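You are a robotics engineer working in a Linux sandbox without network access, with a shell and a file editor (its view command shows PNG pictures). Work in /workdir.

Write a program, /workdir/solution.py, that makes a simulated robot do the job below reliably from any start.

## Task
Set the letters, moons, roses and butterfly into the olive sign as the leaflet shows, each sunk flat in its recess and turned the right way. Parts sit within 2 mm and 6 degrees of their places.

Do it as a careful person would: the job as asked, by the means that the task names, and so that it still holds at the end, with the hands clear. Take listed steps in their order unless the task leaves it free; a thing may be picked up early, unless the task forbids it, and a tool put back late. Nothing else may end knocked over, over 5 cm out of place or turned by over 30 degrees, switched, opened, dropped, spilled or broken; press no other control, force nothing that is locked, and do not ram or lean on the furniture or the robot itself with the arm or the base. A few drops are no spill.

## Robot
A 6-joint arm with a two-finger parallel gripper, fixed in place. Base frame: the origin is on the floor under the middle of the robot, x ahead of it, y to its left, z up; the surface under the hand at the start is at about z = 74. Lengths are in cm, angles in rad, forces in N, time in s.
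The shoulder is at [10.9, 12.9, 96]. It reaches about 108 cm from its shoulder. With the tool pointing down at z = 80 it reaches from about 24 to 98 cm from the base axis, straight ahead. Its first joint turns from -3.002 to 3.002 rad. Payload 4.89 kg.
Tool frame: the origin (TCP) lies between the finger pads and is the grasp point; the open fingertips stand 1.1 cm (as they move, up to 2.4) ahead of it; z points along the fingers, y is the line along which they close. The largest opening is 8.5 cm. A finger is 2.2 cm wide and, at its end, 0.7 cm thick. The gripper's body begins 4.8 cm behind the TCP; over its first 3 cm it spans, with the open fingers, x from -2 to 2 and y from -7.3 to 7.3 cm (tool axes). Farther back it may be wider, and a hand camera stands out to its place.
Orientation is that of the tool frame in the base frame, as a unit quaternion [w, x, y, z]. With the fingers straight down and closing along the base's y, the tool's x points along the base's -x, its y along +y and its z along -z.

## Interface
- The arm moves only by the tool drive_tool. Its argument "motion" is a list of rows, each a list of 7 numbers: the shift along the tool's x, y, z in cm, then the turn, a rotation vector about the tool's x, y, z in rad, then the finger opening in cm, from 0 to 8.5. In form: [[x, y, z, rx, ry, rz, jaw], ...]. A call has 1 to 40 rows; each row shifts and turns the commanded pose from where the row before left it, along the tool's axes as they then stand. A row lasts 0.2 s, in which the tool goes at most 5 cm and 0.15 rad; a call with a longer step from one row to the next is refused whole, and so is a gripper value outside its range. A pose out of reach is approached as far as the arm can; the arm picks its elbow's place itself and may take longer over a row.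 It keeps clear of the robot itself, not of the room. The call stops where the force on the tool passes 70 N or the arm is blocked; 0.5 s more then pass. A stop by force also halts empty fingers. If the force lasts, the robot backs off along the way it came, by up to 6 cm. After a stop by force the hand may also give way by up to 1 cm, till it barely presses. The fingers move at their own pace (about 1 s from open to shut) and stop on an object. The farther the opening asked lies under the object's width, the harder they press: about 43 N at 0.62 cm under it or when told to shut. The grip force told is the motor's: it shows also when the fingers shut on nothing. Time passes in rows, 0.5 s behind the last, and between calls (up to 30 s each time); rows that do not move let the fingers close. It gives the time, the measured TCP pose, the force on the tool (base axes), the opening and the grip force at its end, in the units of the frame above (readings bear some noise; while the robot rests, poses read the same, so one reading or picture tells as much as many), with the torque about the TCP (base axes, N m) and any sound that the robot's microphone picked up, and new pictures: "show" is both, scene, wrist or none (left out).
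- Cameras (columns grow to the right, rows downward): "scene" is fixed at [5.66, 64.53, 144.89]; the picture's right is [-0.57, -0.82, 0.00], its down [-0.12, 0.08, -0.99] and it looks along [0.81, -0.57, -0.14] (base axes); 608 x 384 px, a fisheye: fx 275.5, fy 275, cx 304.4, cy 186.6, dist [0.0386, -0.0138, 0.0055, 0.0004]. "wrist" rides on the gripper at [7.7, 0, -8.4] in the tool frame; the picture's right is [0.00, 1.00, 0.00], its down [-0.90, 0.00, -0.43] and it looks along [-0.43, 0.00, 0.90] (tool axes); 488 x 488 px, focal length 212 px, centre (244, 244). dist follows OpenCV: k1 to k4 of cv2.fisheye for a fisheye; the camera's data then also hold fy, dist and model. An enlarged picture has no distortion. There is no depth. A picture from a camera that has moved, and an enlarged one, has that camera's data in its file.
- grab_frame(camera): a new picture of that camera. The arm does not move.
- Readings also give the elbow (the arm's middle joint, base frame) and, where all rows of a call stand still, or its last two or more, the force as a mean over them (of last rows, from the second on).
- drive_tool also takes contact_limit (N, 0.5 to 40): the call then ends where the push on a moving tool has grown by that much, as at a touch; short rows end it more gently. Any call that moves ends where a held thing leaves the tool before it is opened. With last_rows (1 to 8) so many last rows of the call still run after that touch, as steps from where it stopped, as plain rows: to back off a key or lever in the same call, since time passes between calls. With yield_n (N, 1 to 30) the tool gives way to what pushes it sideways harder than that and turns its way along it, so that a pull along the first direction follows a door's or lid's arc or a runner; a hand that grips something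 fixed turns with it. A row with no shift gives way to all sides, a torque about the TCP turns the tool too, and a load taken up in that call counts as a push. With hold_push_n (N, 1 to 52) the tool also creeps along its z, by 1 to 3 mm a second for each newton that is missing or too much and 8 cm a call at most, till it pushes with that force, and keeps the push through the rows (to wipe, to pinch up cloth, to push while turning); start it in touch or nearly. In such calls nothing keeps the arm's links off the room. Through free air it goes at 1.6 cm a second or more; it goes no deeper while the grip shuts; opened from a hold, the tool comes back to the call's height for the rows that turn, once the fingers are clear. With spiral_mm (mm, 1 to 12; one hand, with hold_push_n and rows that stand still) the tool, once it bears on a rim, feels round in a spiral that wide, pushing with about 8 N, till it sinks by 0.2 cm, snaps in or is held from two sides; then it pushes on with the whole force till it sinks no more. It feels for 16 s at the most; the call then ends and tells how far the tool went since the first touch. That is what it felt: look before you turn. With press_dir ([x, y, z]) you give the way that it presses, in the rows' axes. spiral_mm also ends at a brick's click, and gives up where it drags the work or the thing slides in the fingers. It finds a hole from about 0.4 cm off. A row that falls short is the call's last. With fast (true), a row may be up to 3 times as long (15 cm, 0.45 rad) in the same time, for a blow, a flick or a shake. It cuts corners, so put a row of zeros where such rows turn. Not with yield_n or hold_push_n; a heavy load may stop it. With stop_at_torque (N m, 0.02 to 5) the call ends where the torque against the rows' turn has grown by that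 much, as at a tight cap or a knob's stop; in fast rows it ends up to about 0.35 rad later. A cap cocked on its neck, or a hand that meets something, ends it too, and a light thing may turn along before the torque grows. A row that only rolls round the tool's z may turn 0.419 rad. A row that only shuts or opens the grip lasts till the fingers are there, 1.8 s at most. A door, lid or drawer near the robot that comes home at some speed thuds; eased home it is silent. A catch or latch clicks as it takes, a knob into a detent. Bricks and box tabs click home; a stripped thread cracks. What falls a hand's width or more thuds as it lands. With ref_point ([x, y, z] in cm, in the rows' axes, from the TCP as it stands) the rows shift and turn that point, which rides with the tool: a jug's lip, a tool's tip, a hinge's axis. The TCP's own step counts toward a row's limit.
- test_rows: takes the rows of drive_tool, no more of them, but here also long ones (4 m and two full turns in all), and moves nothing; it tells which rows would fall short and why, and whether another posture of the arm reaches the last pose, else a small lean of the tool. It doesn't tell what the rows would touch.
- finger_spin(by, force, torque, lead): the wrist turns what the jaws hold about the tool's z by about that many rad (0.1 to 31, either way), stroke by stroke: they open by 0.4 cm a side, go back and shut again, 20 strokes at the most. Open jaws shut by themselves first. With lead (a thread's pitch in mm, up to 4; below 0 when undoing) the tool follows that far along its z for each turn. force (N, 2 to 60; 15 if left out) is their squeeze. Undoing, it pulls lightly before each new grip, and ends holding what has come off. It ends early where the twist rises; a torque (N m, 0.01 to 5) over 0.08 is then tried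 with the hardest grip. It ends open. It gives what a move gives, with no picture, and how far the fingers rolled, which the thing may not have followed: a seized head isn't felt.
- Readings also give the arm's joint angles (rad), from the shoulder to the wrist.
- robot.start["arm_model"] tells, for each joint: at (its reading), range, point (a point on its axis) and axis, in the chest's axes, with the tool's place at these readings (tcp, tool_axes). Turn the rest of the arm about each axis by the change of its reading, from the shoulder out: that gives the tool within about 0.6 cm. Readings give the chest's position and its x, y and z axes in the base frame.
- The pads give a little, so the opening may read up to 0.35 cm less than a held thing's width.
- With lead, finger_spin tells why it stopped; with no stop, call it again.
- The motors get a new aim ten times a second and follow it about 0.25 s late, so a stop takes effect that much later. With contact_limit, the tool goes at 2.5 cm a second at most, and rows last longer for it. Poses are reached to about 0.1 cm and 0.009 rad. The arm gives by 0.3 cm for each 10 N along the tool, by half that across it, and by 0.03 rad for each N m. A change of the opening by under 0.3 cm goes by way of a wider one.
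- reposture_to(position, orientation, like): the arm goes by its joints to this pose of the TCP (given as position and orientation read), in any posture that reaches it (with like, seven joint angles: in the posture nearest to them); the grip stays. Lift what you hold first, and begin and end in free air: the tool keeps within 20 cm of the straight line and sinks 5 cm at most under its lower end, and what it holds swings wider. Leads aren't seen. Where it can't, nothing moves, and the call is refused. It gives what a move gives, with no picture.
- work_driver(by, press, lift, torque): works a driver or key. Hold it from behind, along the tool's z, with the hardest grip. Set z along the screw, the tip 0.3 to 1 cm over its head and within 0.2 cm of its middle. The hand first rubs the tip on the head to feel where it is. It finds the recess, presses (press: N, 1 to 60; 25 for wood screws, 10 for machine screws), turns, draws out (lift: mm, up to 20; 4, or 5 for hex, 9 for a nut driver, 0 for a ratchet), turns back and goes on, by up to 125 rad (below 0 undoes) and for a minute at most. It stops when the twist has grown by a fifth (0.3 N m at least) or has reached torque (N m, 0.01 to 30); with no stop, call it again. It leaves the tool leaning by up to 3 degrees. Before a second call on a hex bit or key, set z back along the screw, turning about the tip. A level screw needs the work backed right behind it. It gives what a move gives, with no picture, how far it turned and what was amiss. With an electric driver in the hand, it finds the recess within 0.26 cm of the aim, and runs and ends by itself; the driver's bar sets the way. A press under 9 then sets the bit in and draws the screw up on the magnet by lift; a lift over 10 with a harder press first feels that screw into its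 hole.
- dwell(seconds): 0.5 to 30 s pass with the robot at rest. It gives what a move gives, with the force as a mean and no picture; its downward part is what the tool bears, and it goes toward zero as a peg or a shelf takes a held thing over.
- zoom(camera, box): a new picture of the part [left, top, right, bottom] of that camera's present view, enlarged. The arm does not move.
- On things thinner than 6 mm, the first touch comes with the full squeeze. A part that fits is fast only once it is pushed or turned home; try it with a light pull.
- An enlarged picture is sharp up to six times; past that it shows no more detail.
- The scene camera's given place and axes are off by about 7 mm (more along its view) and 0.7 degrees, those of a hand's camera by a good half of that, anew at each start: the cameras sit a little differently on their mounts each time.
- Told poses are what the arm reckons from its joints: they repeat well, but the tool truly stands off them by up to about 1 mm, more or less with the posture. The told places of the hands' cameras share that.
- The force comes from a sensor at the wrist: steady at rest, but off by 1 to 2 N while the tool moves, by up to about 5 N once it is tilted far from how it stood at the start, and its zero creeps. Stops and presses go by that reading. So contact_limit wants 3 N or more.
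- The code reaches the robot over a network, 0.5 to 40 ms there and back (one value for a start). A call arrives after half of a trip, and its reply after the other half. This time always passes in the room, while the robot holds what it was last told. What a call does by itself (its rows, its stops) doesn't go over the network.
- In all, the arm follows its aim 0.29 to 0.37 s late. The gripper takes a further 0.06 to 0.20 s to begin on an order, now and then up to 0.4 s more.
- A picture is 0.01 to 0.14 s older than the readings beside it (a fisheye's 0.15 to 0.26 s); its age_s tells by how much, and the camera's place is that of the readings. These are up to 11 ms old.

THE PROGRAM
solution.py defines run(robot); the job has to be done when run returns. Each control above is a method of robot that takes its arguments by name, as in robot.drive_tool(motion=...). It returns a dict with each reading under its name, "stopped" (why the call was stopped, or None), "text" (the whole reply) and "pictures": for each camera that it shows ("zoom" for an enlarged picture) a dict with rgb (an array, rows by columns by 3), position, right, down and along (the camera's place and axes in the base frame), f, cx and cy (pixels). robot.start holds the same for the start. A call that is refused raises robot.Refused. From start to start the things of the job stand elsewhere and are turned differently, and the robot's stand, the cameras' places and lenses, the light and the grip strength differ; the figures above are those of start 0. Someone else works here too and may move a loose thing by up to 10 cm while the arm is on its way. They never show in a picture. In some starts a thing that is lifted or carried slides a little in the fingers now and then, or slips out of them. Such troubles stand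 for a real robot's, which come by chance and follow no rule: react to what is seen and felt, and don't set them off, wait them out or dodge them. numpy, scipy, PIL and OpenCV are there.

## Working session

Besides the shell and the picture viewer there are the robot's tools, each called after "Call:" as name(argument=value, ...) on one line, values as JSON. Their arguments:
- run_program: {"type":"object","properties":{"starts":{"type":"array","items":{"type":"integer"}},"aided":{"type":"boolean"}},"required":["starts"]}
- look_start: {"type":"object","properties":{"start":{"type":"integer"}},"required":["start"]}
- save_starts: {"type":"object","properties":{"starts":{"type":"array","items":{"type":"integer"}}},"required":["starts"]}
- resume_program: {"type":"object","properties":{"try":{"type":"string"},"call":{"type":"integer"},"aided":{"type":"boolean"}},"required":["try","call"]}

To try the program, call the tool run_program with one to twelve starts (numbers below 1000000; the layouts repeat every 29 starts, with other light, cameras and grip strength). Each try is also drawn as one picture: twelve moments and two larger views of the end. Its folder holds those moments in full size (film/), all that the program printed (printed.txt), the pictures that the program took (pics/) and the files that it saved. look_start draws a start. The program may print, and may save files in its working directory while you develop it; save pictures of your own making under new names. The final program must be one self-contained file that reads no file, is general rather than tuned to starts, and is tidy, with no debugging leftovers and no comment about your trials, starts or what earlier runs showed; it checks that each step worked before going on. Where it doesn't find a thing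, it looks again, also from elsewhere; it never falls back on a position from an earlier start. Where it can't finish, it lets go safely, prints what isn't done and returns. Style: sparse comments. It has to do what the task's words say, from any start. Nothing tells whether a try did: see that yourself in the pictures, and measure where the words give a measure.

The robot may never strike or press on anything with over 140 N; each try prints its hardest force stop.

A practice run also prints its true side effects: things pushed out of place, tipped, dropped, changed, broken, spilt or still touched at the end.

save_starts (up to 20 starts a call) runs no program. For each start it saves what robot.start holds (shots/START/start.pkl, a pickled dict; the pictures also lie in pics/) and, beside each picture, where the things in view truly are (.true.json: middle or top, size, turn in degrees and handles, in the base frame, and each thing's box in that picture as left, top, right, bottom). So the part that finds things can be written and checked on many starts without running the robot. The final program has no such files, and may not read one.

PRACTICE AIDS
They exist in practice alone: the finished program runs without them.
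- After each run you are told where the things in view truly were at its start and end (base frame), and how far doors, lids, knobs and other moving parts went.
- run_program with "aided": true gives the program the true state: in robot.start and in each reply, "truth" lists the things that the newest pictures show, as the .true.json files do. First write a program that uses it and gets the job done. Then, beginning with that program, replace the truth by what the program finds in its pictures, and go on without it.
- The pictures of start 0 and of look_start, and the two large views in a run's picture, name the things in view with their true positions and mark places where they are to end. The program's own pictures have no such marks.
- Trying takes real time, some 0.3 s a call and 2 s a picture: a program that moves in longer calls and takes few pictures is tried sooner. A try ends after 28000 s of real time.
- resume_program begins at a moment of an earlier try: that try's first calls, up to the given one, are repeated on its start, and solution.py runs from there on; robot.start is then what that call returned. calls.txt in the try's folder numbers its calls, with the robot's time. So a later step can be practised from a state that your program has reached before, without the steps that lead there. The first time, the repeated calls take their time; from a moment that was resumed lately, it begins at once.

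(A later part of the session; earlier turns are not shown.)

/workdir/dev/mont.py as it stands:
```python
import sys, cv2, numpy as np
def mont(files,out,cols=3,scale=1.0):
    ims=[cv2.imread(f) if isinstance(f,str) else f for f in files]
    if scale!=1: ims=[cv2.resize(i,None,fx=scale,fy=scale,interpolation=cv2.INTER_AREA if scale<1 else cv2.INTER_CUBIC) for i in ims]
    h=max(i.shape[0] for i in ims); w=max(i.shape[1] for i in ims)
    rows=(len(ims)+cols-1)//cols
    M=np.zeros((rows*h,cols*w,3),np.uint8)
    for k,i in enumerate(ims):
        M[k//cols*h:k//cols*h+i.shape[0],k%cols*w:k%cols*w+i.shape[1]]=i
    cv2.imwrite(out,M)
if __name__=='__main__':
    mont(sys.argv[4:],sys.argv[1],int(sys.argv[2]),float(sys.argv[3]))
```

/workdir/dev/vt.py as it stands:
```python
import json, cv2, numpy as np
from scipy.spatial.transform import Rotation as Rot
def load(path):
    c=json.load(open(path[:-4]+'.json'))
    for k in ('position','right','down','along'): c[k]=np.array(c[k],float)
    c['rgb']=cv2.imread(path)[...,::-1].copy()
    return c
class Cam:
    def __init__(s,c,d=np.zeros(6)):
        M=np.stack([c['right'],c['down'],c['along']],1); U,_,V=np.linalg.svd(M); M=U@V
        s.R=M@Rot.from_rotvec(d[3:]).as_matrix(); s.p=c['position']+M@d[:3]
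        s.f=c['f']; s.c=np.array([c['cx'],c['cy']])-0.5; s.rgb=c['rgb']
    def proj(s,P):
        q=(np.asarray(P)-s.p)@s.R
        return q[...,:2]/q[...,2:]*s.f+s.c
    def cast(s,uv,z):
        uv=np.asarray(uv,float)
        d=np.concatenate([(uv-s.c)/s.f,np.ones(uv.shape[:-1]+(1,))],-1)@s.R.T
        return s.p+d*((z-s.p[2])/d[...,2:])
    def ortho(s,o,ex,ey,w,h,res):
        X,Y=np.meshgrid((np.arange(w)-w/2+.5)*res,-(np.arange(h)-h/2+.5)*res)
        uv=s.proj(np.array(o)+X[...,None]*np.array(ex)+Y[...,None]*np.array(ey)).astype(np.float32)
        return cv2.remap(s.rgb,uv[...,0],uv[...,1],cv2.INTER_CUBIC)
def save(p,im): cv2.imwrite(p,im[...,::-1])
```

View /workdir/dev/m1.png

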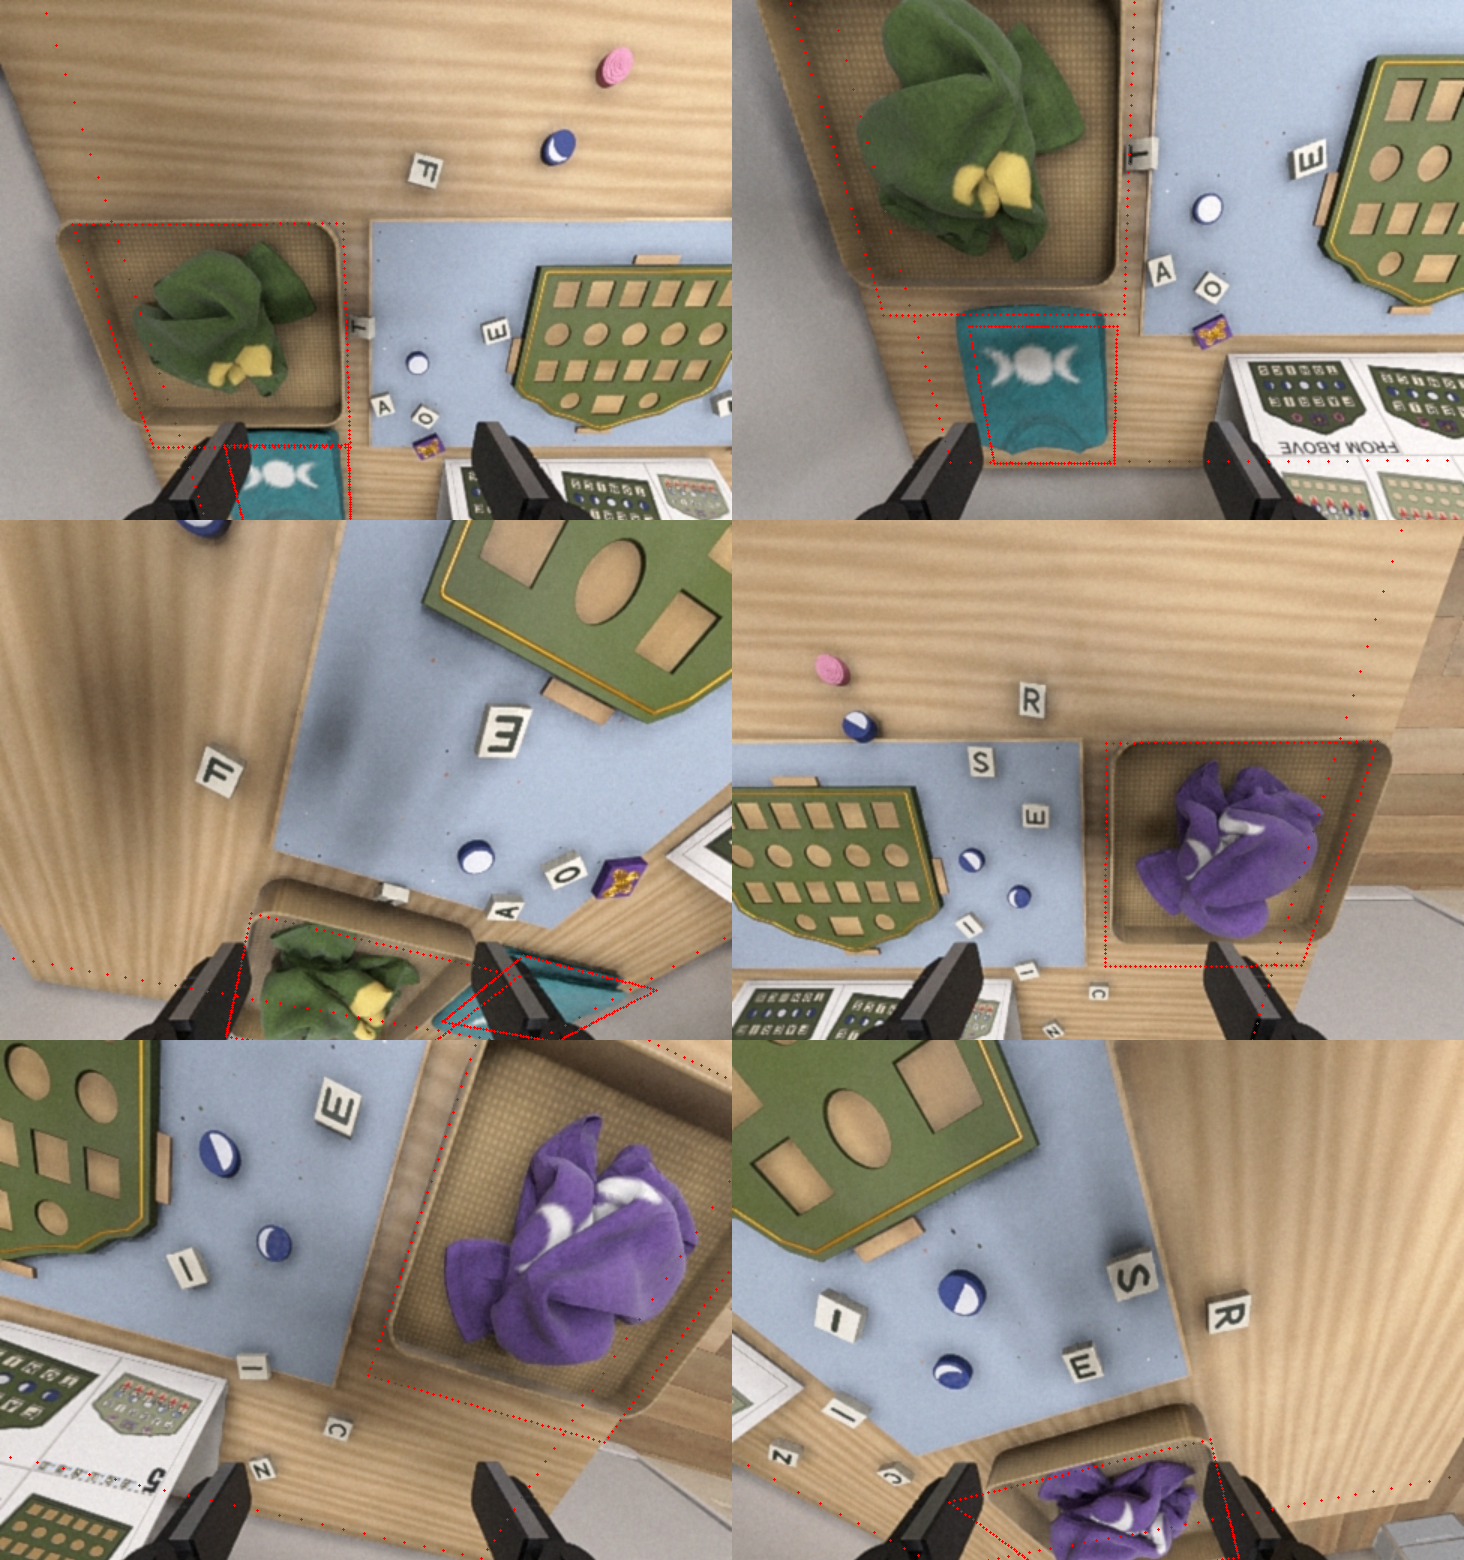

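```bash
cd /workdir; mkdir -p dev/src
cat > dev/src/a_geom.py <<'E'
"""Sets the butterfly, roses, letters and moons into the olive sign, in the leaflet's order.

Lengths are in cm. Poses are 4 x 4 matrices in the bench frame: its origin lies on the sign's face
at the middle moon, x runs the way the text reads, y toward the leaflet and z up.
"""
import cv2
import numpy as np
from scipy.spatial.transform import Rotation

TABLE, MAT, FLOOR = -2.5, -1.4, -0.4
SIGN_HEIGHT = 76.5
UP = np.array([0.0, 0.0, 1.0])
DOWN = np.diag([-1.0, 1.0, -1.0])
DEG = np.pi / 180


def unit(v):
    return v / (np.linalg.norm(v, axis=-1, keepdims=True) + 1e-12)


def rot(vector):
    vector = np.asarray(vector, float)
    return Rotation.from_rotvec(vector.reshape(-1, 3)).as_matrix().reshape(vector.shape + (3,))


def rot_z(angle):
    return rot(np.multiply.outer(angle, UP))


def rotvec(R):
    return Rotation.from_matrix(R).as_rotvec()


def pose(p=(0, 0, 0), R=np.eye(3)):
    p = np.asarray(p, float)
    T = np.zeros(np.broadcast_shapes(p.shape[:-1], R.shape[:-2]) + (4, 4))
    T[..., :3, :3], T[..., :3, 3], T[..., 3, 3] = R, p, 1
    return T


def inv(T):
    R = np.swapaxes(T[..., :3, :3], -1, -2)
    return pose(-(R @ T[..., :3, 3:])[..., 0], R)


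def apply(T, points):
    return points @ np.swapaxes(T[..., :3, :3], -1, -2) + T[..., None, :3, 3]


def shifted(T, by):
    return pose(T[..., :3, 3] + by, T[..., :3, :3])


def nudged(T, step):
    """T moved by step[:3] and turned about its own origin by step[3:]."""
    return pose(T[:3, 3] + step[..., :3], rot(step[..., 3:]) @ T[:3, :3])


def wrap(angle, period=2 * np.pi):
    return (angle + period / 2) % period - period / 2


def tilt(T):
    return np.arccos(np.clip(T[..., 2, 2], -1, 1))


def turn_onto(a, b):
    """Rotation vector of the least turn that takes direction a to direction b."""
    axis = np.cross(a, b)
    return unit(axis) * np.arctan2(np.linalg.norm(axis, axis=-1), np.sum(a * b, -1))[..., None]


def grid(*axes):
    return np.stack(np.meshgrid(*axes, indexing="ij"), -1).reshape(-1, len(axes)).astype(float)


def circle(radius, n, start=0.0):
    a = start + np.arange(n) * 2 * np.pi / n
    return radius * np.c_[np.cos(a), np.sin(a)]


def rectangle(x0, x1, y0, y1):
    return np.array([(x0, y0), (x1, y0), (x1, y1), (x0, y1)], float)


def at_height(xy, z):
    xy = np.asarray(xy, float)
    return np.concatenate([xy, np.full(xy.shape[:-1] + (1,), z)], -1)


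def along_outline(corners, spacing, inset=0.0):
    """Points on a closed counter-clockwise outline, with their outward normals."""
    points, normals = [], []
    for a, b in zip(corners, np.roll(corners, -1, 0)):
        length, d = np.linalg.norm(b - a), unit(b - a)
        n = max(1, int(round(length / spacing)))
        for s in inset + (np.arange(n) + 0.5) / n * (length - 2 * inset):
            points.append(a + s * d)
            normals.append((d[1], -d[0]))
    return np.array(points), np.array(normals)


def prism(corners, low, high):
    """A convex solid as rows [normal, offset]: normal . p + offset is negative inside."""
    points, normals = along_outline(corners, np.inf)
    sides = np.c_[at_height(normals, 0), -np.sum(points * normals, 1)]
    return np.vstack([sides, [0, 0, 1, -high], [0, 0, -1, low]])


def distance(solid, points):
    return np.tensordot(solid[:, :3], points, (1, -1)).__iadd__(
        solid[:, 3].reshape((-1,) + (1,) * (points.ndim - 1))).max(0)


def least_squares(misfit, spread, scale, centre=0.0, rounds=4):
    """Robust Gauss-Newton fit; misfit maps rows of parameters to rows of residuals.

    The parameters are held near centre by a prior with the standard deviations in spread.
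    """
    spread = np.asarray(spread, float)
    x = np.zeros(len(spread))
    for _ in range(rounds):
        r = misfit(x + np.vstack([0 * x, 1e-4 * np.eye(len(x))]))
        J = (r[1:] - r[0]) / 1e-4
        w = 1 / (scale ** 2 + r[0] ** 2)
        x = x - np.linalg.solve((J * w) @ J.T + np.diag(spread ** -2),
                                (J * w) @ r[0] + (x - centre) / spread ** 2)
    return x


E
cat > dev/src/b_bench.py <<'E'
# ---------------------------------------------------------------- the bench

HALF_SIGN = np.array([(13.6, -8.0), (13.6, 7.6), (11.8, 9.6), (7.4, 12.1), (0.0, 14.9)])
SIGN = np.vstack([HALF_SIGN, HALF_SIGN[-2::-1] * (-1, 1)])
BASKET = np.array([(36.2, -11.5), (38.2, -13.5), (65, -13.5), (65, 10.6), (38.2, 10.6), (36.2, 8.6)])
CLOTH = rectangle(40, 62, -11, 9)
SHIRT = rectangle(36.8, 57, 14, 36)
MAT_OUTLINE = rectangle(-33.1, 33.1, -13.2, 18.2)


def mirrored(corners):
    return corners[::-1] * (-1, 1)


GROUND = [np.array([[0, 0, 1, -TABLE]]), prism(MAT_OUTLINE, -9, MAT), prism(SIGN, -9, 0),
          prism(rectangle(-14.9, 14.9, 0.5, 6.3), -9, -0.4), prism(rectangle(-2.7, 2.7, -9.3, 16.1), -9, -0.4)]
FURNITURE = [prism(BASKET, -9, 3.6), prism(mirrored(BASKET), -9, 3.6), prism(SHIRT, -9, 1),
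             prism(CLOTH, -9, 6), prism(mirrored(CLOTH), -9, 6),
             np.vstack([prism(rectangle(-21.2, 21.2, 21, 45), -9, 24.5), [0, -0.857, 0.515, 19.1]]),
             prism(rectangle(-200, 200, 41, 99), -99, 200), prism(rectangle(67, 99, -200, 200), -99, 200),
             prism(rectangle(-200, 200, 17, 99), 52, 200)]


def nearest(solids, points):
    return np.min([distance(s, points) for s in solids], 0) if solids else np.full(points.shape[:-1], 99.0)


E
cat > dev/src/c_arm.py <<'E'
# ---------------------------------------------------------------- the arm

def fingertip(gap):
    """How far the fingertips stand ahead of the TCP."""
    return np.interp(gap, [0, 1.3, 2.6, 3.6, 4.5, 6, 8.5], [2.4, 2.42, 2.38, 2.3, 2.18, 1.89, 1.09])


def finger_points(gap):
    side = grid(np.linspace(-1.1, 1.1, 7), gap / 2 + np.array([0, 0.75]),
                fingertip(gap) - np.array([0, 0.45, 0.9, 1.4, 1.9]))
    return np.vstack([side, side * (1, -1, 1)])


def hand_balls(gap):
    """Rows [x, y, z, radius] that cover the hand behind its fingertips."""
    h, tip = gap / 2, fingertip(gap)
    side = [(x, h + y, tip - z, r) for x in (-0.6, 0.6)
            for y, z, r in ((0.7, 2.5, 0.75), (1.0, 3.6, 1.0), (1.7, 4.8, 1.3), (2.3, 6.2, 1.4))]
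    side += [(0, 3 + 0.55 * h, -6.6, 2.1), (0, 2, -6.8, 2.1), (0, 2.6, -10, 3.8), (8, 1, -9.6, 2.8)]
    side = np.array(side)
    return np.vstack([side, side * (1, -1, 1, 1), (5, 0, -12, 2.8), (0, 0, -14, 4.5), (0, 0, -18.5, 4.7)])


def tool_axes(yaw, lean):
    return rot(lean) @ rot_z(yaw) @ DOWN


class Arm:
    def __init__(self, robot):
        self.robot = robot
        self.bench = pose((0, 0, SIGN_HEIGHT))
        self.reading = robot.start
        self.aim = self.told()
        self.gap = min(8.5, robot.start["finger_gap"])
        model = robot.start["arm_model"]
        at = np.array(model["point"]) + robot.start["chest position"]
        side, fifth = np.array(model["axis"])[[1, 5]]
        centre = at[5] + fifth * (fifth @ (at[6] - at[5]))
        self.shoulder = np.array([*at[0, :2], at[1, 2]])
        self.offset = side @ (centre - at[0])
        self.span = sum(np.linalg.norm(np.cross(side, b - a)) for a, b in ((at[1], at[3]), (at[3], at[4])))
        self.wrist = np.linalg.norm(centre - at[5])
        self.hand = np.linalg.norm(np.array(model["tcp"]) + robot.start["chest position"] - centre)
        self.roll_limit = model["range"][6][1]

    def told(self):
        w, x, y, z = self.reading["orientation"]
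        return pose(self.reading["position"], Rotation.from_quat([x, y, z, w]).as_matrix())

    @property
    def tool(self):
        return inv(self.bench) @ self.told()

    @property
    def base(self):
        return apply(inv(self.bench), self.shoulder[None])[0]

    def posture(self, T):
        """Spare reach (negative: out of reach), unwound yaw and link centres for tool poses T."""
        z, base = T[..., :3, 2], self.base
        centre = T[..., :3, 3] - self.hand * z
        d = centre - base
        rho = np.maximum(np.hypot(d[..., 0], d[..., 1]), self.offset + 1e-3)
        ahead = np.arctan2(-base[1], -base[0]) if np.hypot(*base[:2]) > 20 else 0.0
        pan = ahead + wrap(np.arctan2(d[..., 1], d[..., 0]) - ahead) - np.arcsin(self.offset / rho)
        side = np.stack([-np.sin(pan), np.cos(pan), 0 * pan], -1)
        fifth = unit(np.cross(z, side))
        zero = np.cross(fifth, z)
        roll = np.arctan2(np.sum(np.cross(zero, T[..., :3, 1]) * z, -1), np.sum(zero * T[..., :3, 1], -1))
        knuckle = centre - self.wrist * fifth
        forearm = knuckle - self.offset * side
        outward = np.sum((forearm - base) * np.cross(side, UP), -1)
        spare = np.minimum(self.span - np.linalg.norm(forearm - base, axis=-1), outward - 14)
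        spare = np.minimum(spare, 20 * (self.roll_limit - np.abs(roll)))
        return spare, pan - roll, np.stack([centre, knuckle, forearm], -2)

    def room(self, T, gap, others=(), held=None):
        """Least clearance of the fingers and of the rest of the arm at tool poses T."""
        balls = hand_balls(gap)
        centres = np.concatenate([apply(T, balls[:, :3]), self.posture(T)[2]], -2)
        bulk = nearest([*GROUND, *FURNITURE, *others], centres) - np.r_[balls[:, 3], 6.2, 6.2, 6.2]
        tips = apply(T, finger_points(gap) if held is None else np.vstack([finger_points(gap), held]))
        return (nearest(GROUND, tips).min(-1), nearest([*FURNITURE, *others], tips).min(-1), bulk.min(-1))

    def line(self, a, b, step=4.6):
        """Poses from a to b that keep the last joint within its range."""
        ends = []
        for T in (a, b):
            lean = turn_onto(-UP, T[:3, 2])
            R, near = rot(-lean) @ T[:3, :3] @ DOWN, self.posture(T)[1]
            ends.append(np.r_[T[:3, 3], near + wrap(np.arctan2(R[1, 0], R[0, 0]) - near), lean])
        d = ends[1] - ends[0]
        n = int(max(np.linalg.norm(d[:3]) / step, (abs(d[3]) + np.linalg.norm(d[4:])) / 0.14)) + 1
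        s = ends[0] + np.outer(np.arange(1, n + 1) / n, d)
        return pose(s[:, :3], tool_axes(s[:, 3], s[:, 4:]))

    def path(self, stops, step=4.6):
        stops = [inv(self.bench) @ self.aim, *stops]
        return np.concatenate([self.line(a, b, step) for a, b in zip(stops, stops[1:])])

    def follow(self, path, gap=None, rest=2, **options):
        """Drives through the poses; returns why it stopped early, or None."""
        self.gap = self.gap if gap is None else float(np.clip(gap, 0, 8.5))
        path = self.bench @ np.concatenate([path, *[path[-1:]] * rest])
        for first in range(0, len(path), 40):
            piece = path[first:first + 40]
            steps = inv(np.concatenate([self.aim[None], piece[:-1]])) @ piece
            rows = np.c_[steps[:, :3, 3], rotvec(steps[:, :3, :3]), np.full(len(steps), self.gap)]
            self.reading = self.robot.drive_tool(motion=rows.round(6).tolist(), **options)
            before, self.aim = self.aim, piece[-1]
            error = inv(self.aim) @ self.told()
            askew = np.linalg.norm(rotvec(error[:3, :3])) > 1.2 * DEG
            if self.reading["stopped"] and "contact_limit" in options and not askew:
                way = unit(self.aim[:3, 3] - before[:3, 3])
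                self.aim = shifted(self.aim, way * (way @ (self.told() - self.aim)[:3, 3]))
            elif self.reading["stopped"] or askew:
                self.aim = self.told()
            elif rest and np.linalg.norm(error[:3, 3]) > 0.15 and np.linalg.norm(self.reading["force"]) < 2.5:
                self.aim = pose(self.reading["position"], self.aim[:3, :3])
            if self.reading["stopped"]:
                return self.reading["stopped"]
        return None

    def move(self, *stops, gap=None, step=4.6, **options):
        return self.follow(self.path(stops, step), gap, **options)

    def grip(self, gap):
        self.move(inv(self.bench) @ self.aim, gap=gap, rest=1)
        return self.reading["finger_gap"]

    def route(self, goal, gap, others=(), held=None, start=None):
        """Stops of a clear way to goal, or None."""
        start = inv(self.bench) @ self.aim if start is None else start

        def raised(T, height, pull):
            p = T[:3, 3] + pull * unit(at_height(self.base[:2] - T[:2, 3], 0))
            return pose([p[0], p[1], max(p[2], height)], T[:3, :3])

        ways = [[goal]]
        for pull in (0, 8, 16):
            for height in (7, 10, 14, 20):
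                ways.append([raised(start, height, pull), raised(goal, height, pull), goal])
                ways.append([raised(start, height, pull), pose((0, -8, height + 3), start[:3, :3]),
                             pose((0, -8, height + 3), goal[:3, :3]), raised(goal, height, pull), goal])
        gap = max(gap, self.gap)
        need = np.minimum(np.min(self.room(np.array([start, goal]), gap, others, held), 1) - 0.1, (1.5, 1.2, 1.2))
        spare = min(0.3, self.posture(start)[0] - 0.1)
        for stops in ways:
            T = np.concatenate([self.line(a, b, 1.2) for a, b in zip([start, *stops], stops)])
            if self.posture(T)[0].min() > spare and (np.min(self.room(T, gap, others, held), 1) > need).all():
                return stops
        return None


E
cat > dev/src/d_view.py <<'E'
# ---------------------------------------------------------------- pictures

class View:
    """A picture of the hand's camera, placed in the bench frame."""

    def __init__(self, picture, bench, correction):
        axes = np.stack([picture["right"], picture["down"], picture["along"]], 1)
        self.told = pose(picture["position"], Rotation.from_matrix(axes).as_matrix())
        self.pose = inv(bench) @ self.told @ correction
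        self.f = picture["f"]
        self.centre = np.array([picture["cx"], picture["cy"]]) - 0.5
        self.rgb = picture["rgb"]
        self.size = np.array(self.rgb.shape[1::-1])
        self.log = np.log(cv2.GaussianBlur(self.rgb.astype(np.float32), (0, 0), 0.9) + 8)

    @property
    def eye(self):
        return self.pose[:3, 3]

    def project(self, points, camera=None):
        q = apply(inv(self.pose if camera is None else camera), points)
        return q[..., :2] / np.maximum(q[..., 2:], 0.1) * self.f + self.centre

    def cast(self, pixels, z):
        rays = at_height((np.asarray(pixels) - self.centre) / self.f, 1) @ self.pose[:3, :3].T
        return self.eye + rays * (z - self.eye[2]) / np.minimum(rays[..., 2:], -1e-3)

    def scale(self, point):
        """Pixels to the cm at that point."""
        return self.f / ((point - self.eye) @ self.pose[:3, 2])

    def inside(self, pixels, border=0):
        return ((pixels >= border) & (pixels <= self.size - 1 - border)).all(-1)


def sample(image, pixels):
    flat = np.clip(pixels, -9, 9999).astype(np.float32).reshape(-1, 2)
    rows = np.zeros((len(flat) // 512 + 1, 512, 2), np.float32)
    rows.reshape(-1, 2)[:len(flat)] = flat
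    values = cv2.remap(image, rows, None, cv2.INTER_LINEAR, borderMode=cv2.BORDER_REPLICATE)
    return values.reshape(-1, *image.shape[2:])[:len(flat)].reshape(pixels.shape[:-1] + image.shape[2:])


def find_edges(view, points, tangents, reach, strength):
    """Searches across edges whose inside lies to the left of their tangents, seen from the camera.

    strength rates every step of a profile of pixels that runs outward. Returns the edges' pixels,
    their normals and their strengths.
    """
    at = view.project(points)
    along = unit(view.project(points + 0.01 * tangents) - at)
    normals = np.c_[-along[:, 1], along[:, 0]]
    half = max(3, int(np.ceil(reach * view.scale(points.mean(0)))))
    steps = np.arange(-half - 4, half + 5)
    pixels = at[:, None] + steps[:, None] * normals[:, None]
    rating = strength(pixels) * view.inside(pixels, 2)
    best = (rating * np.exp(-0.5 * (steps / half) ** 2))[:, 4:-4].argmax(1) + 4
    rows = np.arange(len(best))
    a, b, c = (rating[rows, best + k] for k in (-1, 0, 1))
    offset = steps[best] + np.clip(0.5 * (a - c) / np.minimum(a - 2 * b + c, -1e-6), -1, 1)
    return at + offset[:, None] * normals, normals, b


def fall(profiles, span=1):
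    return np.roll(profiles, span, 1) - np.roll(profiles, -span, 1)


E
cat > dev/src/f_sign.py <<'E'
# ---------------------------------------------------------------- the sign

def spot_sign(view):
    """Best match of the sign's pattern in a picture: its score and its pose."""
    green, yellow = view.log[..., 1] - view.log[..., 0], view.log[..., 1] - view.log[..., 2]
    light = view.log.max(2)
    warm = (light > np.median(light)) & (yellow - green > np.percentile(yellow - green, 60))
    olive = np.minimum(green - np.median(green[warm]) - 0.13, yellow - np.median(yellow[warm]) + 0.15)
    olive = np.clip(olive * 15, -1, 1).astype(np.float32)
    olive[(olive < 0) & (light < np.median(light[warm]) - 0.9)] = 0
    cell, n = 0.4, 91
    corner = view.cast((244, 200), 0)[:2] - 60
    ground = at_height(corner + cell * grid(range(300), range(300))[:, ::-1], 0)
    pixels = view.project(ground)
    plan = (sample(olive, pixels) * view.inside(pixels)).reshape(300, 300)
    xy = at_height(cell * (grid(range(n), range(n))[:, ::-1] - n // 2), 0)
    edge = distance(prism(SIGN, -9, 9), xy)
    hollow = nearest([prism(SHAPES[kind].outline + place[:2, 3], -9, 9) for kind, place in PLACES], xy) < 0
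    pattern = np.select([hollow, edge < 0, edge < 1.5], [-2, 1, -0.6]).reshape(n, n).astype(np.float32)
    best = (-1, None)
    for angle in range(0, 360, 3):
        turned = cv2.warpAffine(pattern, cv2.getRotationMatrix2D((n // 2, n // 2), -angle, 1), (n, n))
        _, score, _, where = cv2.minMaxLoc(cv2.matchTemplate(plan, turned, cv2.TM_CCORR))
        if score / np.abs(pattern).sum() > best[0]:
            centre = corner + cell * (np.array(where) + n // 2)
            best = score / np.abs(pattern).sum(), pose(at_height(centre, 0), rot_z(angle * DEG))
    return best


def recess_edges(view, reach, indices, blockers=()):
    """Matches the borders of the empty recesses' floors: their points, pixels and normals."""
    points, normals = [], []
    for kind, place in (PLACES[i] for i in indices):
        p, n = SHAPES[kind].rim
        points.append(p + place[:2, 3])
        normals.append(n)
    points, normals = at_height(np.vstack(points), 0), at_height(np.vstack(normals), 0)
    sight = view.eye - points
    slope = -np.sum(sight * normals, 1) / sight[:, 2]
    # The floor is bounded by its own border, by the wall's top or by the chamfer's top.
    borders = np.array([(0.01, FLOOR), (0.035, -0.1), (0.135, 0.0)])
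    out, z = borders[(borders[:, 0] + np.outer(slope, borders[:, 1] - FLOOR)).argmin(1)].T
    points = points + out[:, None] * normals + z[:, None] * UP
    keep = view.inside(view.project(points), 8)
    if len(blockers) and keep.any():
        rays = points[:, None] + unit(sight)[:, None] * np.arange(0.3, 9, 0.3)[:, None]
        keep &= nearest(list(blockers), rays).min(1) > 0.2
    if not keep.any():
        return np.zeros((0, 3)), np.zeros((0, 2)), np.zeros((0, 2))

    def strength(pixels):
        log = sample(view.log, pixels)
        return fall(log[..., 0]) * (fall(log[..., 0] - log[..., 1], 3) > 0.03)

    pixels, across, rating = find_edges(view, points[keep], np.cross(UP, normals[keep]), reach, strength)
    good = rating > 0.08
    return points[keep][good], pixels[good], across[good]


def calibrate(views, bench, correction):
    """Fits the sign's pose and the camera's place on the hand to views of the empty sign."""
    for reach in (0.9, 0.6, 0.3, 0.15, 0.1):
        for view in views:
            view.pose = inv(bench) @ view.told @ correction
        found = [recess_edges(view, reach, range(len(PLACES))) for view in views]

        def moved(x):
            return (bench @ pose(x[..., :3], rot_z(x[..., 3])),
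                    correction @ pose(x[..., 4:7], rot(x[..., 7:])))

        def misfit(x):
            frame, camera = moved(x)
            return np.hstack([np.sum((v.project(p, inv(frame) @ v.told @ camera) - q) * n, -1)
                              for v, (p, q, n) in zip(views, found)])

        centre = np.r_[0, 0, SIGN_HEIGHT - bench[2, 3], 0, -correction[:3, 3], -rotvec(correction[:3, :3])]
        x = least_squares(misfit, [2, 2, 0.02, 0.1, 0.4, 0.4, 0.4, 0.01, 0.01, 0.01], 0.3 + 3 * reach, centre)
        matched = np.sum(np.abs(misfit(x[None])) < 1) / len(views)
        bench, correction = moved(x)
    return bench, correction, matched / sum(len(SHAPES[kind].rim[0]) for kind, _ in PLACES)


E
cat > dev/src/e_shapes.py <<'E'
class Shape:
    def __init__(self, outline):
        self.outline = outline
        self.rim = along_outline(outline, 0.45, 0.2 if len(outline) == 4 else 0)
SHAPES={k:Shape(rectangle(-1.3,1.3,-1.5,1.5)) for k in 'FAERITONCS'}
SHAPES.update({k:Shape(circle(1.5,24)) for k in ('crescent','half','full')})
SHAPES.update(rose=Shape(circle(1.3,24)),butterfly=Shape(rectangle(-2,2,-1.5,1.5)))
PLACES=[('butterfly',pose((0,10.2,0))),('rose',pose((-5.4,9.6,0))),('rose',pose((5.4,9.6,0)))]+[(k,pose(((i-2.5)*3.9,5,0))) for i,k in enumerate('FAERIE')]+[(k,pose(((i-2)*4.8,0,0))) for i,k in enumerate(('crescent','half','full','half','crescent'))]+[(k,pose(((i-2.5)*3.9,-5,0))) for i,k in enumerate('TONICS')]
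E
cat > dev/build.sh <<'E'
#!/bin/bash
cd /workdir; cat dev/src/[a-z]_*.py "$@" > solution.py
E
chmod +x dev/build.sh; dev/build.sh
cat > dev/t1.py <<'E'
import sys,time; sys.path.insert(0,'.'); sys.path.insert(0,'dev')
from solution import *
from vt import load
import pickle
print([k for k in pickle.load(open('shots/0/start.pkl','rb'))])
B=pose((0,0,76.5))
t=time.time()
for s in range(29):
    sc,T=spot_sign(View(load(f'shots/{s}/pics/000_wrist.png'),B,np.eye(4))); print(s,round(sc,2),T[:2,3].round(1),round(np.arctan2(T[1,0],T[0,0])/DEG),end=' | ')
print(time.time()-t)
vs=[View(load(f'runs/005_start0/pics/{n:03d}_zoom.png'),B,np.eye(4)) for n in (61,63,65)]
t=time.time();b,c,m=calibrate(vs,pose((67.2,13.2,76.5),rot_z(-91*DEG)),np.eye(4)); print(b.round(3),c[:3,3].round(3),rotvec(c[:3,:3]).round(4),m,time.time()-t)
E
python3 dev/t1.py
```

```text
['stopped', 'text', 't', 'position', 'orientation', 'force', 'wrist_torque', 'finger_gap', 'gripper_force', 'joint angles', 'elbow', 'chest position', 'chest axes', 'pictures', 'arm_model']
0 0.64 [67.4 13.2] -90 | 1 0.7 [34.7 54.3] -45 | 2 0.33 [44.6 63.9] -45 | 3 0.58 [ 73.6 -16.8] -90 | 4 0.62 [45.3 49.9] -45 | 5 0.62 [41.4 53.6] -45 | 6 0.58 [67.2 18.4] -90 | 7 0.3 [31.4 50.5] -45 | 8 0.55 [ 39.4 -62.2] -135 | 9 0.35 [72.8  3.4] -90 | 10 0.67 [42.3 47.5] -45 | 11 0.38 [41.9 54.4] -45 | 12 0.7 [67.7 23.2] -90 | 13 0.65 [42.1 53.3] -45 | 14 0.51 [38.3 57.8] -45 | 15 0.48 [35.1 61.1] -45 | 16 0.26 [41.8 53.5] -45 | 17 0.64 [44.8 51.3] -45 | 18 0.43 [35.8 61.9] 0 | 19 0.18 [55.7 52.7] 45 | 20 0.57 [ 72.5 -36.7] -90 | 21 0.57 [ 67.3 -20.1] -90 | 22 0.24 [36.8 53. ] 0 | 23 0.22 [71.6 -6.8] -90 | 24 0.66 [38.5 57.6] -45 | 25 0.51 [ 62.6 -35.5] -90 | 26 0.46 [30.5 57. ] -45 | 27 0.63 [62.6 33.1] -45 | 28 0.65 [45.7 49.9] -45 | 4.303536891937256
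[[ 5.0000e-03  1.0000e+00  0.0000e+00  6.7610e+01]
 [-1.0000e+00  5.0000e-03  0.0000e+00  1.3542e+01]
 [ 0.0000e+00  0.0000e+00  1.0000e+00  7.6498e+01]
 [ 0.0000e+00  0.0000e+00  0.0000e+00  1.0000e+00]] [ 0.211 -0.042 -0.165] [ 0.0005  0.0016 -0.0003] 0.9537760416666666 0.0324857234954834
```

```bash
cd /workdir; cat > dev/t2.py <<'E'
import sys,time,json; sys.path.insert(0,'.'); sys.path.insert(0,'dev')
from solution import *
from vt import load
B=pose((0,0,76.5)); im=np.full((900,1300,3),255,np.uint8); px=lambda p:np.int32(np.array([650,430])+np.asarray(p)[...,:2]*[10,-10])
for o in (SIGN,BASKET,mirrored(BASKET),SHIRT,MAT_OUTLINE,rectangle(-21,21,21,40)): cv2.polylines(im,[px(o)],True,(0,0,0))
A=[];D=[]
for s in range(29):
    if s==19: continue
    sc,T=spot_sign(View(load(f'shots/{s}/pics/000_wrist.png'),B,np.eye(4))); T=B@T
    th=json.load(open(f'shots/{s}/pics/000_wrist.true.json'))['things']
    P=apply(inv(T),np.array([t['centre'] for t in th])); A.append(P)
    d=np.linalg.norm(P[:,None,:2]-P[None,:,:2],axis=2)+99*np.eye(16); D.append(d.min().round(1))
    for p,t in zip(P,th):
        far=np.hypot(t['centre'][0]-6,t['centre'][1])>91.5
        cv2.circle(im,px(p),14,(0,0,255) if t['tilt']>80 else (0,160,255) if t['tilt']>3 else (255,0,0) if far else (150,150,150),2 if t['tilt']>3 or far else 1)
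        if t['tilt']>3 or far: cv2.putText(im,str(s),px(p)+[-8,5],0,.4,(0,0,0))
A=np.vstack(A); print(A.min(0),A.max(0),sorted(D))
cv2.imwrite('dev/m1.png',im[60:800,150:1150])
E
python3 dev/t2.py
```

```text
[-42.97252272 -29.46183553  -1.9       ] [39.93826176 35.00077268 -0.8       ] [np.float64(4.3), np.float64(4.5), np.float64(4.7), np.float64(4.7), np.float64(4.8), np.float64(4.8), np.float64(4.9), np.float64(4.9), np.float64(4.9), np.float64(5.0), np.float64(5.0), np.float64(5.1), np.float64(5.1), np.float64(5.1), np.float64(5.2), np.float64(5.2), np.float64(5.3), np.float64(5.4), np.float64(5.4), np.float64(5.4), np.float64(5.7), np.float64(6.0), np.float64(6.2), np.float64(6.3), np.float64(6.3), np.float64(6.5), np.float64(6.5), np.float64(7.4)]
```

View /workdir/dev/m1.png

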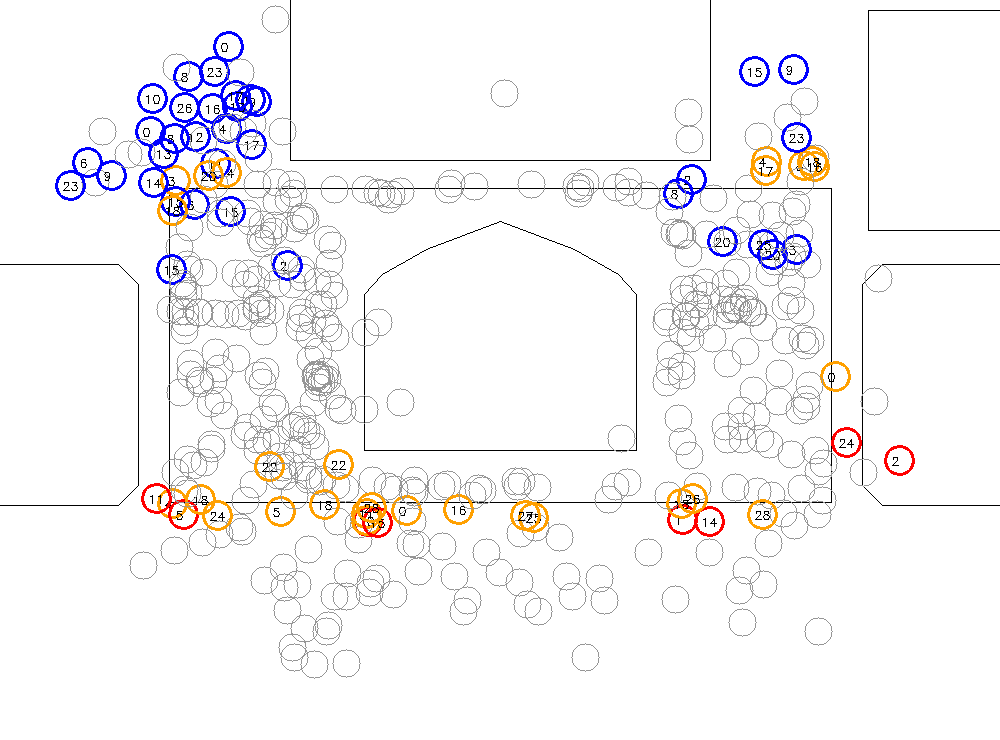

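```bash
cd /workdir; cat > dev/src/k_eye.py <<'E'
# ---------------------------------------------------------------- looking

class Trouble(Exception):
    """A step did not work; the part is looked for and tried anew."""


class Eye:
    """The hand's camera: where to hold it, and what it then shows."""

    def __init__(self, robot, arm):
        self.robot, self.arm = robot, arm
        self.correction = np.eye(4)
        self.wide = View(robot.start["pictures"]["wrist"], arm.bench, self.correction)
        self.told_mount = inv(arm.told()) @ self.wide.told

    @property
    def mount(self):
        return self.told_mount @ self.correction

    def whole(self):
        return View(self.robot.grab_frame(camera="wrist")["pictures"]["wrist"], self.arm.bench, self.correction)

    def zoom(self, target, radius):
        """An enlarged picture of the ground within radius of target."""
        pixels = self.wide.project(target + at_height(circle(radius, 12), 0), self.arm.tool @ self.mount)
        low, high = np.clip([pixels.min(0), pixels.max(0)], 0, self.wide.size)
        side = int(np.clip((high - low).max(), self.wide.size.min() / 6 + 1, self.wide.size.min()))
        left, top = np.clip((low + high - side) / 2, 0, self.wide.size - side).astype(int).tolist()
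        reply = self.robot.zoom(camera="wrist", box=[left, top, left + side, top + side])
        view = View(reply["pictures"]["zoom"], self.arm.bench, self.correction)
        view.tool = view.pose @ inv(self.mount)
        return view

    def viewpoints(self, target, direction, away, radius, others):
        """Tool poses that show target from about that direction, the best first."""
        sides = np.vstack([UP, unit(at_height(circle(0.25, 6), 1)), unit(at_height(circle(0.55, 8), 1)),
                           unit(at_height(circle(1.0, 8), 1))]) @ rot(turn_onto(UP, direction)).T
        k, yaw, lean = grid(range(len(sides)), np.arange(0, 360, 22.5) * DEG, np.arange(-15, 61, 15) * DEG).T
        sides = sides[k.astype(int)]
        R = rot_z(yaw) @ rot(np.outer(lean, (0, -1, 0))) @ DOWN
        T = pose(target + away * sides - R @ self.mount[:3, 3], R)
        seen = apply(inv(T @ self.mount), target[None])[:, 0]
        across, down = np.arctan2(seen[:, 0], seen[:, 2]), np.arctan2(seen[:, 1], seen[:, 2])
        free = max(30 * DEG - np.arctan(radius / away), 8 * DEG)
        spare, unwound, _ = self.arm.posture(T)
        cost = (3 * np.arccos(np.clip(sides @ direction, -1, 1)) + 0.5 * np.abs(lean)
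                + 0.3 * np.abs(unwound - self.arm.posture(self.arm.tool)[1]))
        sight = target + sides[:, None] * np.arange(1.5, away, 1.5)[:, None]
        cost += 2 * (nearest(FURNITURE, sight).min(1) < 1.2)
        order = np.flatnonzero((spare > 1.5) & (np.abs(across) < free) & (np.abs(down + 20 * DEG) < free))
        order = order[np.argsort(cost[order])]
        for first in range(0, len(order), 40):
            some = T[order[first:first + 40]]
            yield from some[np.min(self.arm.room(some, 8.5, others), 0) > 2]

    def look(self, target, direction=UP, away=19.0, radius=3.6, others=()):
        for T, _ in zip(self.viewpoints(target, direction, away, radius, others), range(6)):
            stops = self.arm.route(T, 8.5, others)
            if stops and not self.arm.move(*stops, gap=8.5):
                return self.zoom(target, radius)
        return None

    def find_sign(self):
        """Finds the sign, makes it the bench frame and calibrates the camera on it."""
        arm = self.arm
        start = arm.tool
        lookout = np.array([*start[:2, 3], max(start[2, 3], 33)])
        score, sign = spot_sign(self.wide)
        bench = arm.bench @ sign
        turns = [(-25, 0), (-25, 60), (-25, -60), (-10, 120), (-10, -120), (15, 0), (15, 60), (15, -60)]
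        for lean, yaw in turns:
            if score > 0.45:
                break
            ahead = np.arctan2(*(lookout - arm.base)[1::-1])
            arm.move(pose(lookout, rot_z(ahead + yaw * DEG) @ rot((0, -lean * DEG, 0)) @ DOWN), gap=8.5)
            rating, sign = spot_sign(self.whole())
            if rating > score:
                score, bench = rating, arm.bench @ sign
        if score < 0.25:
            return False
        arm.bench = bench
        views = []
        for x, y, yaw in ((0, 1, 0), (-7, 5, 90), (7, 5, 90), (0, 1, 180))[::1 if arm.tool[0, 3] < 0 else -1]:
            goal = pose((x, y, 14), rot_z(yaw * DEG) @ DOWN)
            arm.move(*(arm.route(goal, 8.5) or [goal]), gap=8.5)
            views.append(self.zoom(np.array([0, 2.5, 0]), 13))
        arm.bench, self.correction, matched = calibrate(views, arm.bench, self.correction)
        if matched < 0.4:
            return False
        band = pose((0, -2.5, fingertip(0)), rot_z(180 * DEG) @ DOWN)
        arm.move(shifted(band, 4 * UP), gap=0, rest=0)
        arm.move(shifted(band, 0.8 * UP), step=1.5)
        if arm.move(shifted(band, -0.8 * UP), step=0.1, rest=0, contact_limit=4):
            height = arm.told()[2, 3] - fingertip(0)
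            arm.bench, self.correction, matched = calibrate(views, arm.bench, self.correction, height)
        arm.move(shifted(band, 6 * UP), step=3, rest=0)
        return True


E
sed -i 's/def calibrate(views, bench, correction):/def calibrate(views, bench, correction, height=SIGN_HEIGHT):/; s/np.r_\[0, 0, SIGN_HEIGHT - bench/np.r_[0, 0, height - bench/' dev/src/f_sign.py
cat > dev/collect.py <<'E'
import pickle,time
def run(robot):
    t0=time.time()
    arm=Arm(robot); eye=Eye(robot,arm)
    ok=eye.find_sign()
    print('sign',ok,arm.bench[:3,3].round(2),np.round(np.arctan2(arm.bench[1,0],arm.bench[0,0])/DEG,2),eye.correction[:3,3].round(2),(rotvec(eye.correction[:3,:3])/DEG).round(2),arm.reading['t'])
    if not ok: return
    D=dict(bench=arm.bench,corr=eye.correction,mount=eye.mount,survey=[],close=[],truth=robot.start['truth'],start={k:v for k,v in robot.start.items() if k!='pictures'})
    pack=lambda v:dict(pose=v.pose,f=v.f,centre=v.centre,png=cv2.imencode('.png',v.rgb)[1],tool=v.tool)
    for x,y in ((25,-1),(25,24),(-3,20),(-31,24),(-31,-1),(-31,-26),(-3,-26),(25,-26),(-3,-1)):
        v=eye.look(np.array([x,y,-1.0]),UP,30,16)
        if v is None: print('no view',x,y); continue
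        D['survey'].append(pack(v))
    n=0
    for t in robot.start['truth']:
        if t['tilt']>3 and n<2:
            n+=1
            p=apply(inv(arm.bench),np.array([t['centre']]))[0]; vs=[]
            for d in ((0,0,1),(0,-.7,1),(.6,.35,1),(-.6,.35,1))[:4 if t['tilt']>80 else 3]:
                v=eye.look(p,unit(np.array(d,float)))
                if v is not None: vs.append(pack(v))
            D['close'].append((t,vs))
    pickle.dump(D,open('data.pkl','wb'))
    print(arm.reading['t'],time.time()-t0)
E
dev/build.sh dev/collect.py
```

```text
(no output)
```

Call:
run_program(starts=[19,24], aided=true)

```text
start 19: the program ran to its end; ended at 76 s after 48 calls; force stops 0; side effects: none; picture: runs/009_start19/film.png
truly, at the start (base frame, cm): letter f tile middle [75.8, 45.4, 75.7], turned -44.0 degrees; letter a tile middle [47.5, 35.8, 75.5], turned 166.0 degrees; letter e tile middle [38.9, 89.0, 75.7], turned 47.0 degrees; letter r tile middle [14.7, 66.3, 74.6], turned 36.0 degrees; letter i tile middle [28.6, 73.6, 75.7], turned -64.0 degrees; letter e tile middle [61.0, 66.8, 75.7], turned -50.0 degrees; letter t tile middle [47.8, 19.5, 74.6], turned 51.0 degrees; letter o tile middle [26.5, 45.1, 74.6], turned -152.0 degrees; letter n tile middle [24.2, 81.7, 75.7], turned 167.0 degrees; letter i tile middle [27.4, 63.8, 75.7], turned 170.0 degrees; letter c tile middle [41.9, 40.9, 75.4], turned -73.0 degrees; letter s tile middle [41.3, 76.9, 75.7], turned -161.0 degrees; crescent moon middle [30.7, 81.6, 75.7], turned 137.0 degrees; half moon middle [22.6, 59.4, 74.6], turned -127.0 degrees; full moon middle [63.6, 45.6, 75.7], turned 103.0 degrees; half moon middle [31.8, 69.6, 75.7], turned -46.0 degrees
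truly, at the end (base frame, cm): letter f tile middle [75.8, 45.4, 75.7], turned -44.0 degrees; letter a tile middle [47.5, 35.8, 75.5], turned 166.0 degrees; letter e tile middle [38.9, 89.0, 75.7], turned 47.0 degrees; letter r tile middle [14.7, 66.3, 74.6], turned 36.0 degrees; letter i tile middle [28.6, 73.6, 75.7], turned -64.0 degrees; letter e tile middle [61.0, 66.8, 75.7], turned -50.0 degrees; letter t tile middle [47.8, 19.5, 74.6], turned 51.0 degrees; letter o tile middle [26.5, 45.1, 74.6], turned -152.0 degrees; letter n tile middle [24.2, 81.7, 75.7], turned 167.0 degrees; letter i tile middle [27.4, 63.8, 75.7], turned 170.0 degrees; letter c tile middle [41.9, 40.9, 75.4], turned -73.0 degrees; letter s tile middle [41.3, 76.9, 75.7], turned -161.0 degrees; crescent moon middle [30.7, 81.6, 75.7], turned 137.0 degrees; half moon middle [22.6, 59.4, 74.6], turned -127.0 degrees; full moon middle [63.6, 45.6, 75.7], turned 103.0 degrees; half moon middle [31.8, 69.6, 75.7], turned -46.0 degrees
sign True [45.31 57.31 76.46] -45.01 [ 0.19 -0.05 -0.93] [-0.21 -0.45  0.44] 37.4
76.4 112.25176477432251

start 24: the program ran to its end; ended at 71 s after 44 calls; force stops 0; side effects: none; picture: runs/009_start24/film.png
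truly, at the start (base frame, cm): letter f tile middle [60.5, 54.9, 75.7], turned 34.0 degrees; letter a tile middle [57.8, 27.9, 75.3], turned -107.0 degrees; letter e tile middle [10.0, 73.3, 75.7], turned -138.0 degrees; letter r tile middle [30.6, 74.7, 75.7], turned 99.0 degrees; letter i tile middle [34.6, 85.3, 75.7], turned -117.0 degrees; letter e tile middle [79.0, 55.0, 74.6], turned 5.0 degrees; letter t tile middle [30.8, 35.8, 74.6], turned 13.0 degrees; letter o tile middle [55.0, 41.9, 75.7], turned 51.0 degrees; letter n tile middle [28.7, 50.3, 75.7], turned -128.0 degrees; letter i tile middle [59.6, 62.2, 75.7], turned 148.0 degrees; letter c tile middle [8.2, 67.3, 75.3], turned -25.0 degrees; letter s tile middle [23.8, 55.2, 75.7], turned 112.0 degrees; crescent moon middle [27.5, 82.1, 75.7], turned 177.0 degrees; half moon middle [14.2, 51.6, 74.6], turned 164.0 degrees; full moon middle [62.1, 47.7, 75.7], turned -133.0 degrees; half moon middle [16.2, 66.0, 75.7], turned -29.0 degrees
truly, at the end (base frame, cm): letter f tile middle [60.5, 54.9, 75.7], turned 34.0 degrees; letter a tile middle [57.8, 27.9, 75.3], turned -107.0 degrees; letter e tile middle [10.0, 73.3, 75.7], turned -138.0 degrees; letter r tile middle [30.6, 74.7, 75.7], turned 99.0 degrees; letter i tile middle [34.6, 85.3, 75.7], turned -117.0 degrees; letter e tile middle [79.0, 55.0, 74.6], turned 5.0 degrees; letter t tile middle [30.8, 35.8, 74.6], turned 13.0 degrees; letter o tile middle [55.0, 41.9, 75.7], turned 51.0 degrees; letter n tile middle [28.7, 50.3, 75.7], turned -128.0 degrees; letter i tile middle [59.6, 62.2, 75.7], turned 148.0 degrees; letter c tile middle [8.2, 67.3, 75.3], turned -25.0 degrees; letter s tile middle [23.8, 55.2, 75.7], turned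 112.0 degrees; crescent moon middle [27.5, 82.1, 75.7], turned 177.0 degrees; full moon middle [62.1, 47.7, 75.7], turned -133.0 degrees; half moon middle [16.2, 66.0, 75.7], turned -29.0 degrees; crescent moon middle [39.0, 36.1, 75.5], turned 137.0 degrees
sign True [38.26 57.43 76.54] -45.08 [-0.22 -0.17 -0.07] [-0.14  0.16  0.04] 24.8
70.7 102.88282346725464
```

```bash
cd /workdir; R=$(ls -d runs/*start24 | tail -1); ls $R; python3 dev/mont.py dev/m1.png 5 0.65 $(ls $R/pics/*zoom.png)
```

```text
calls.txt
data.pkl
film
film.png
pics
printed.txt
solution.py
```

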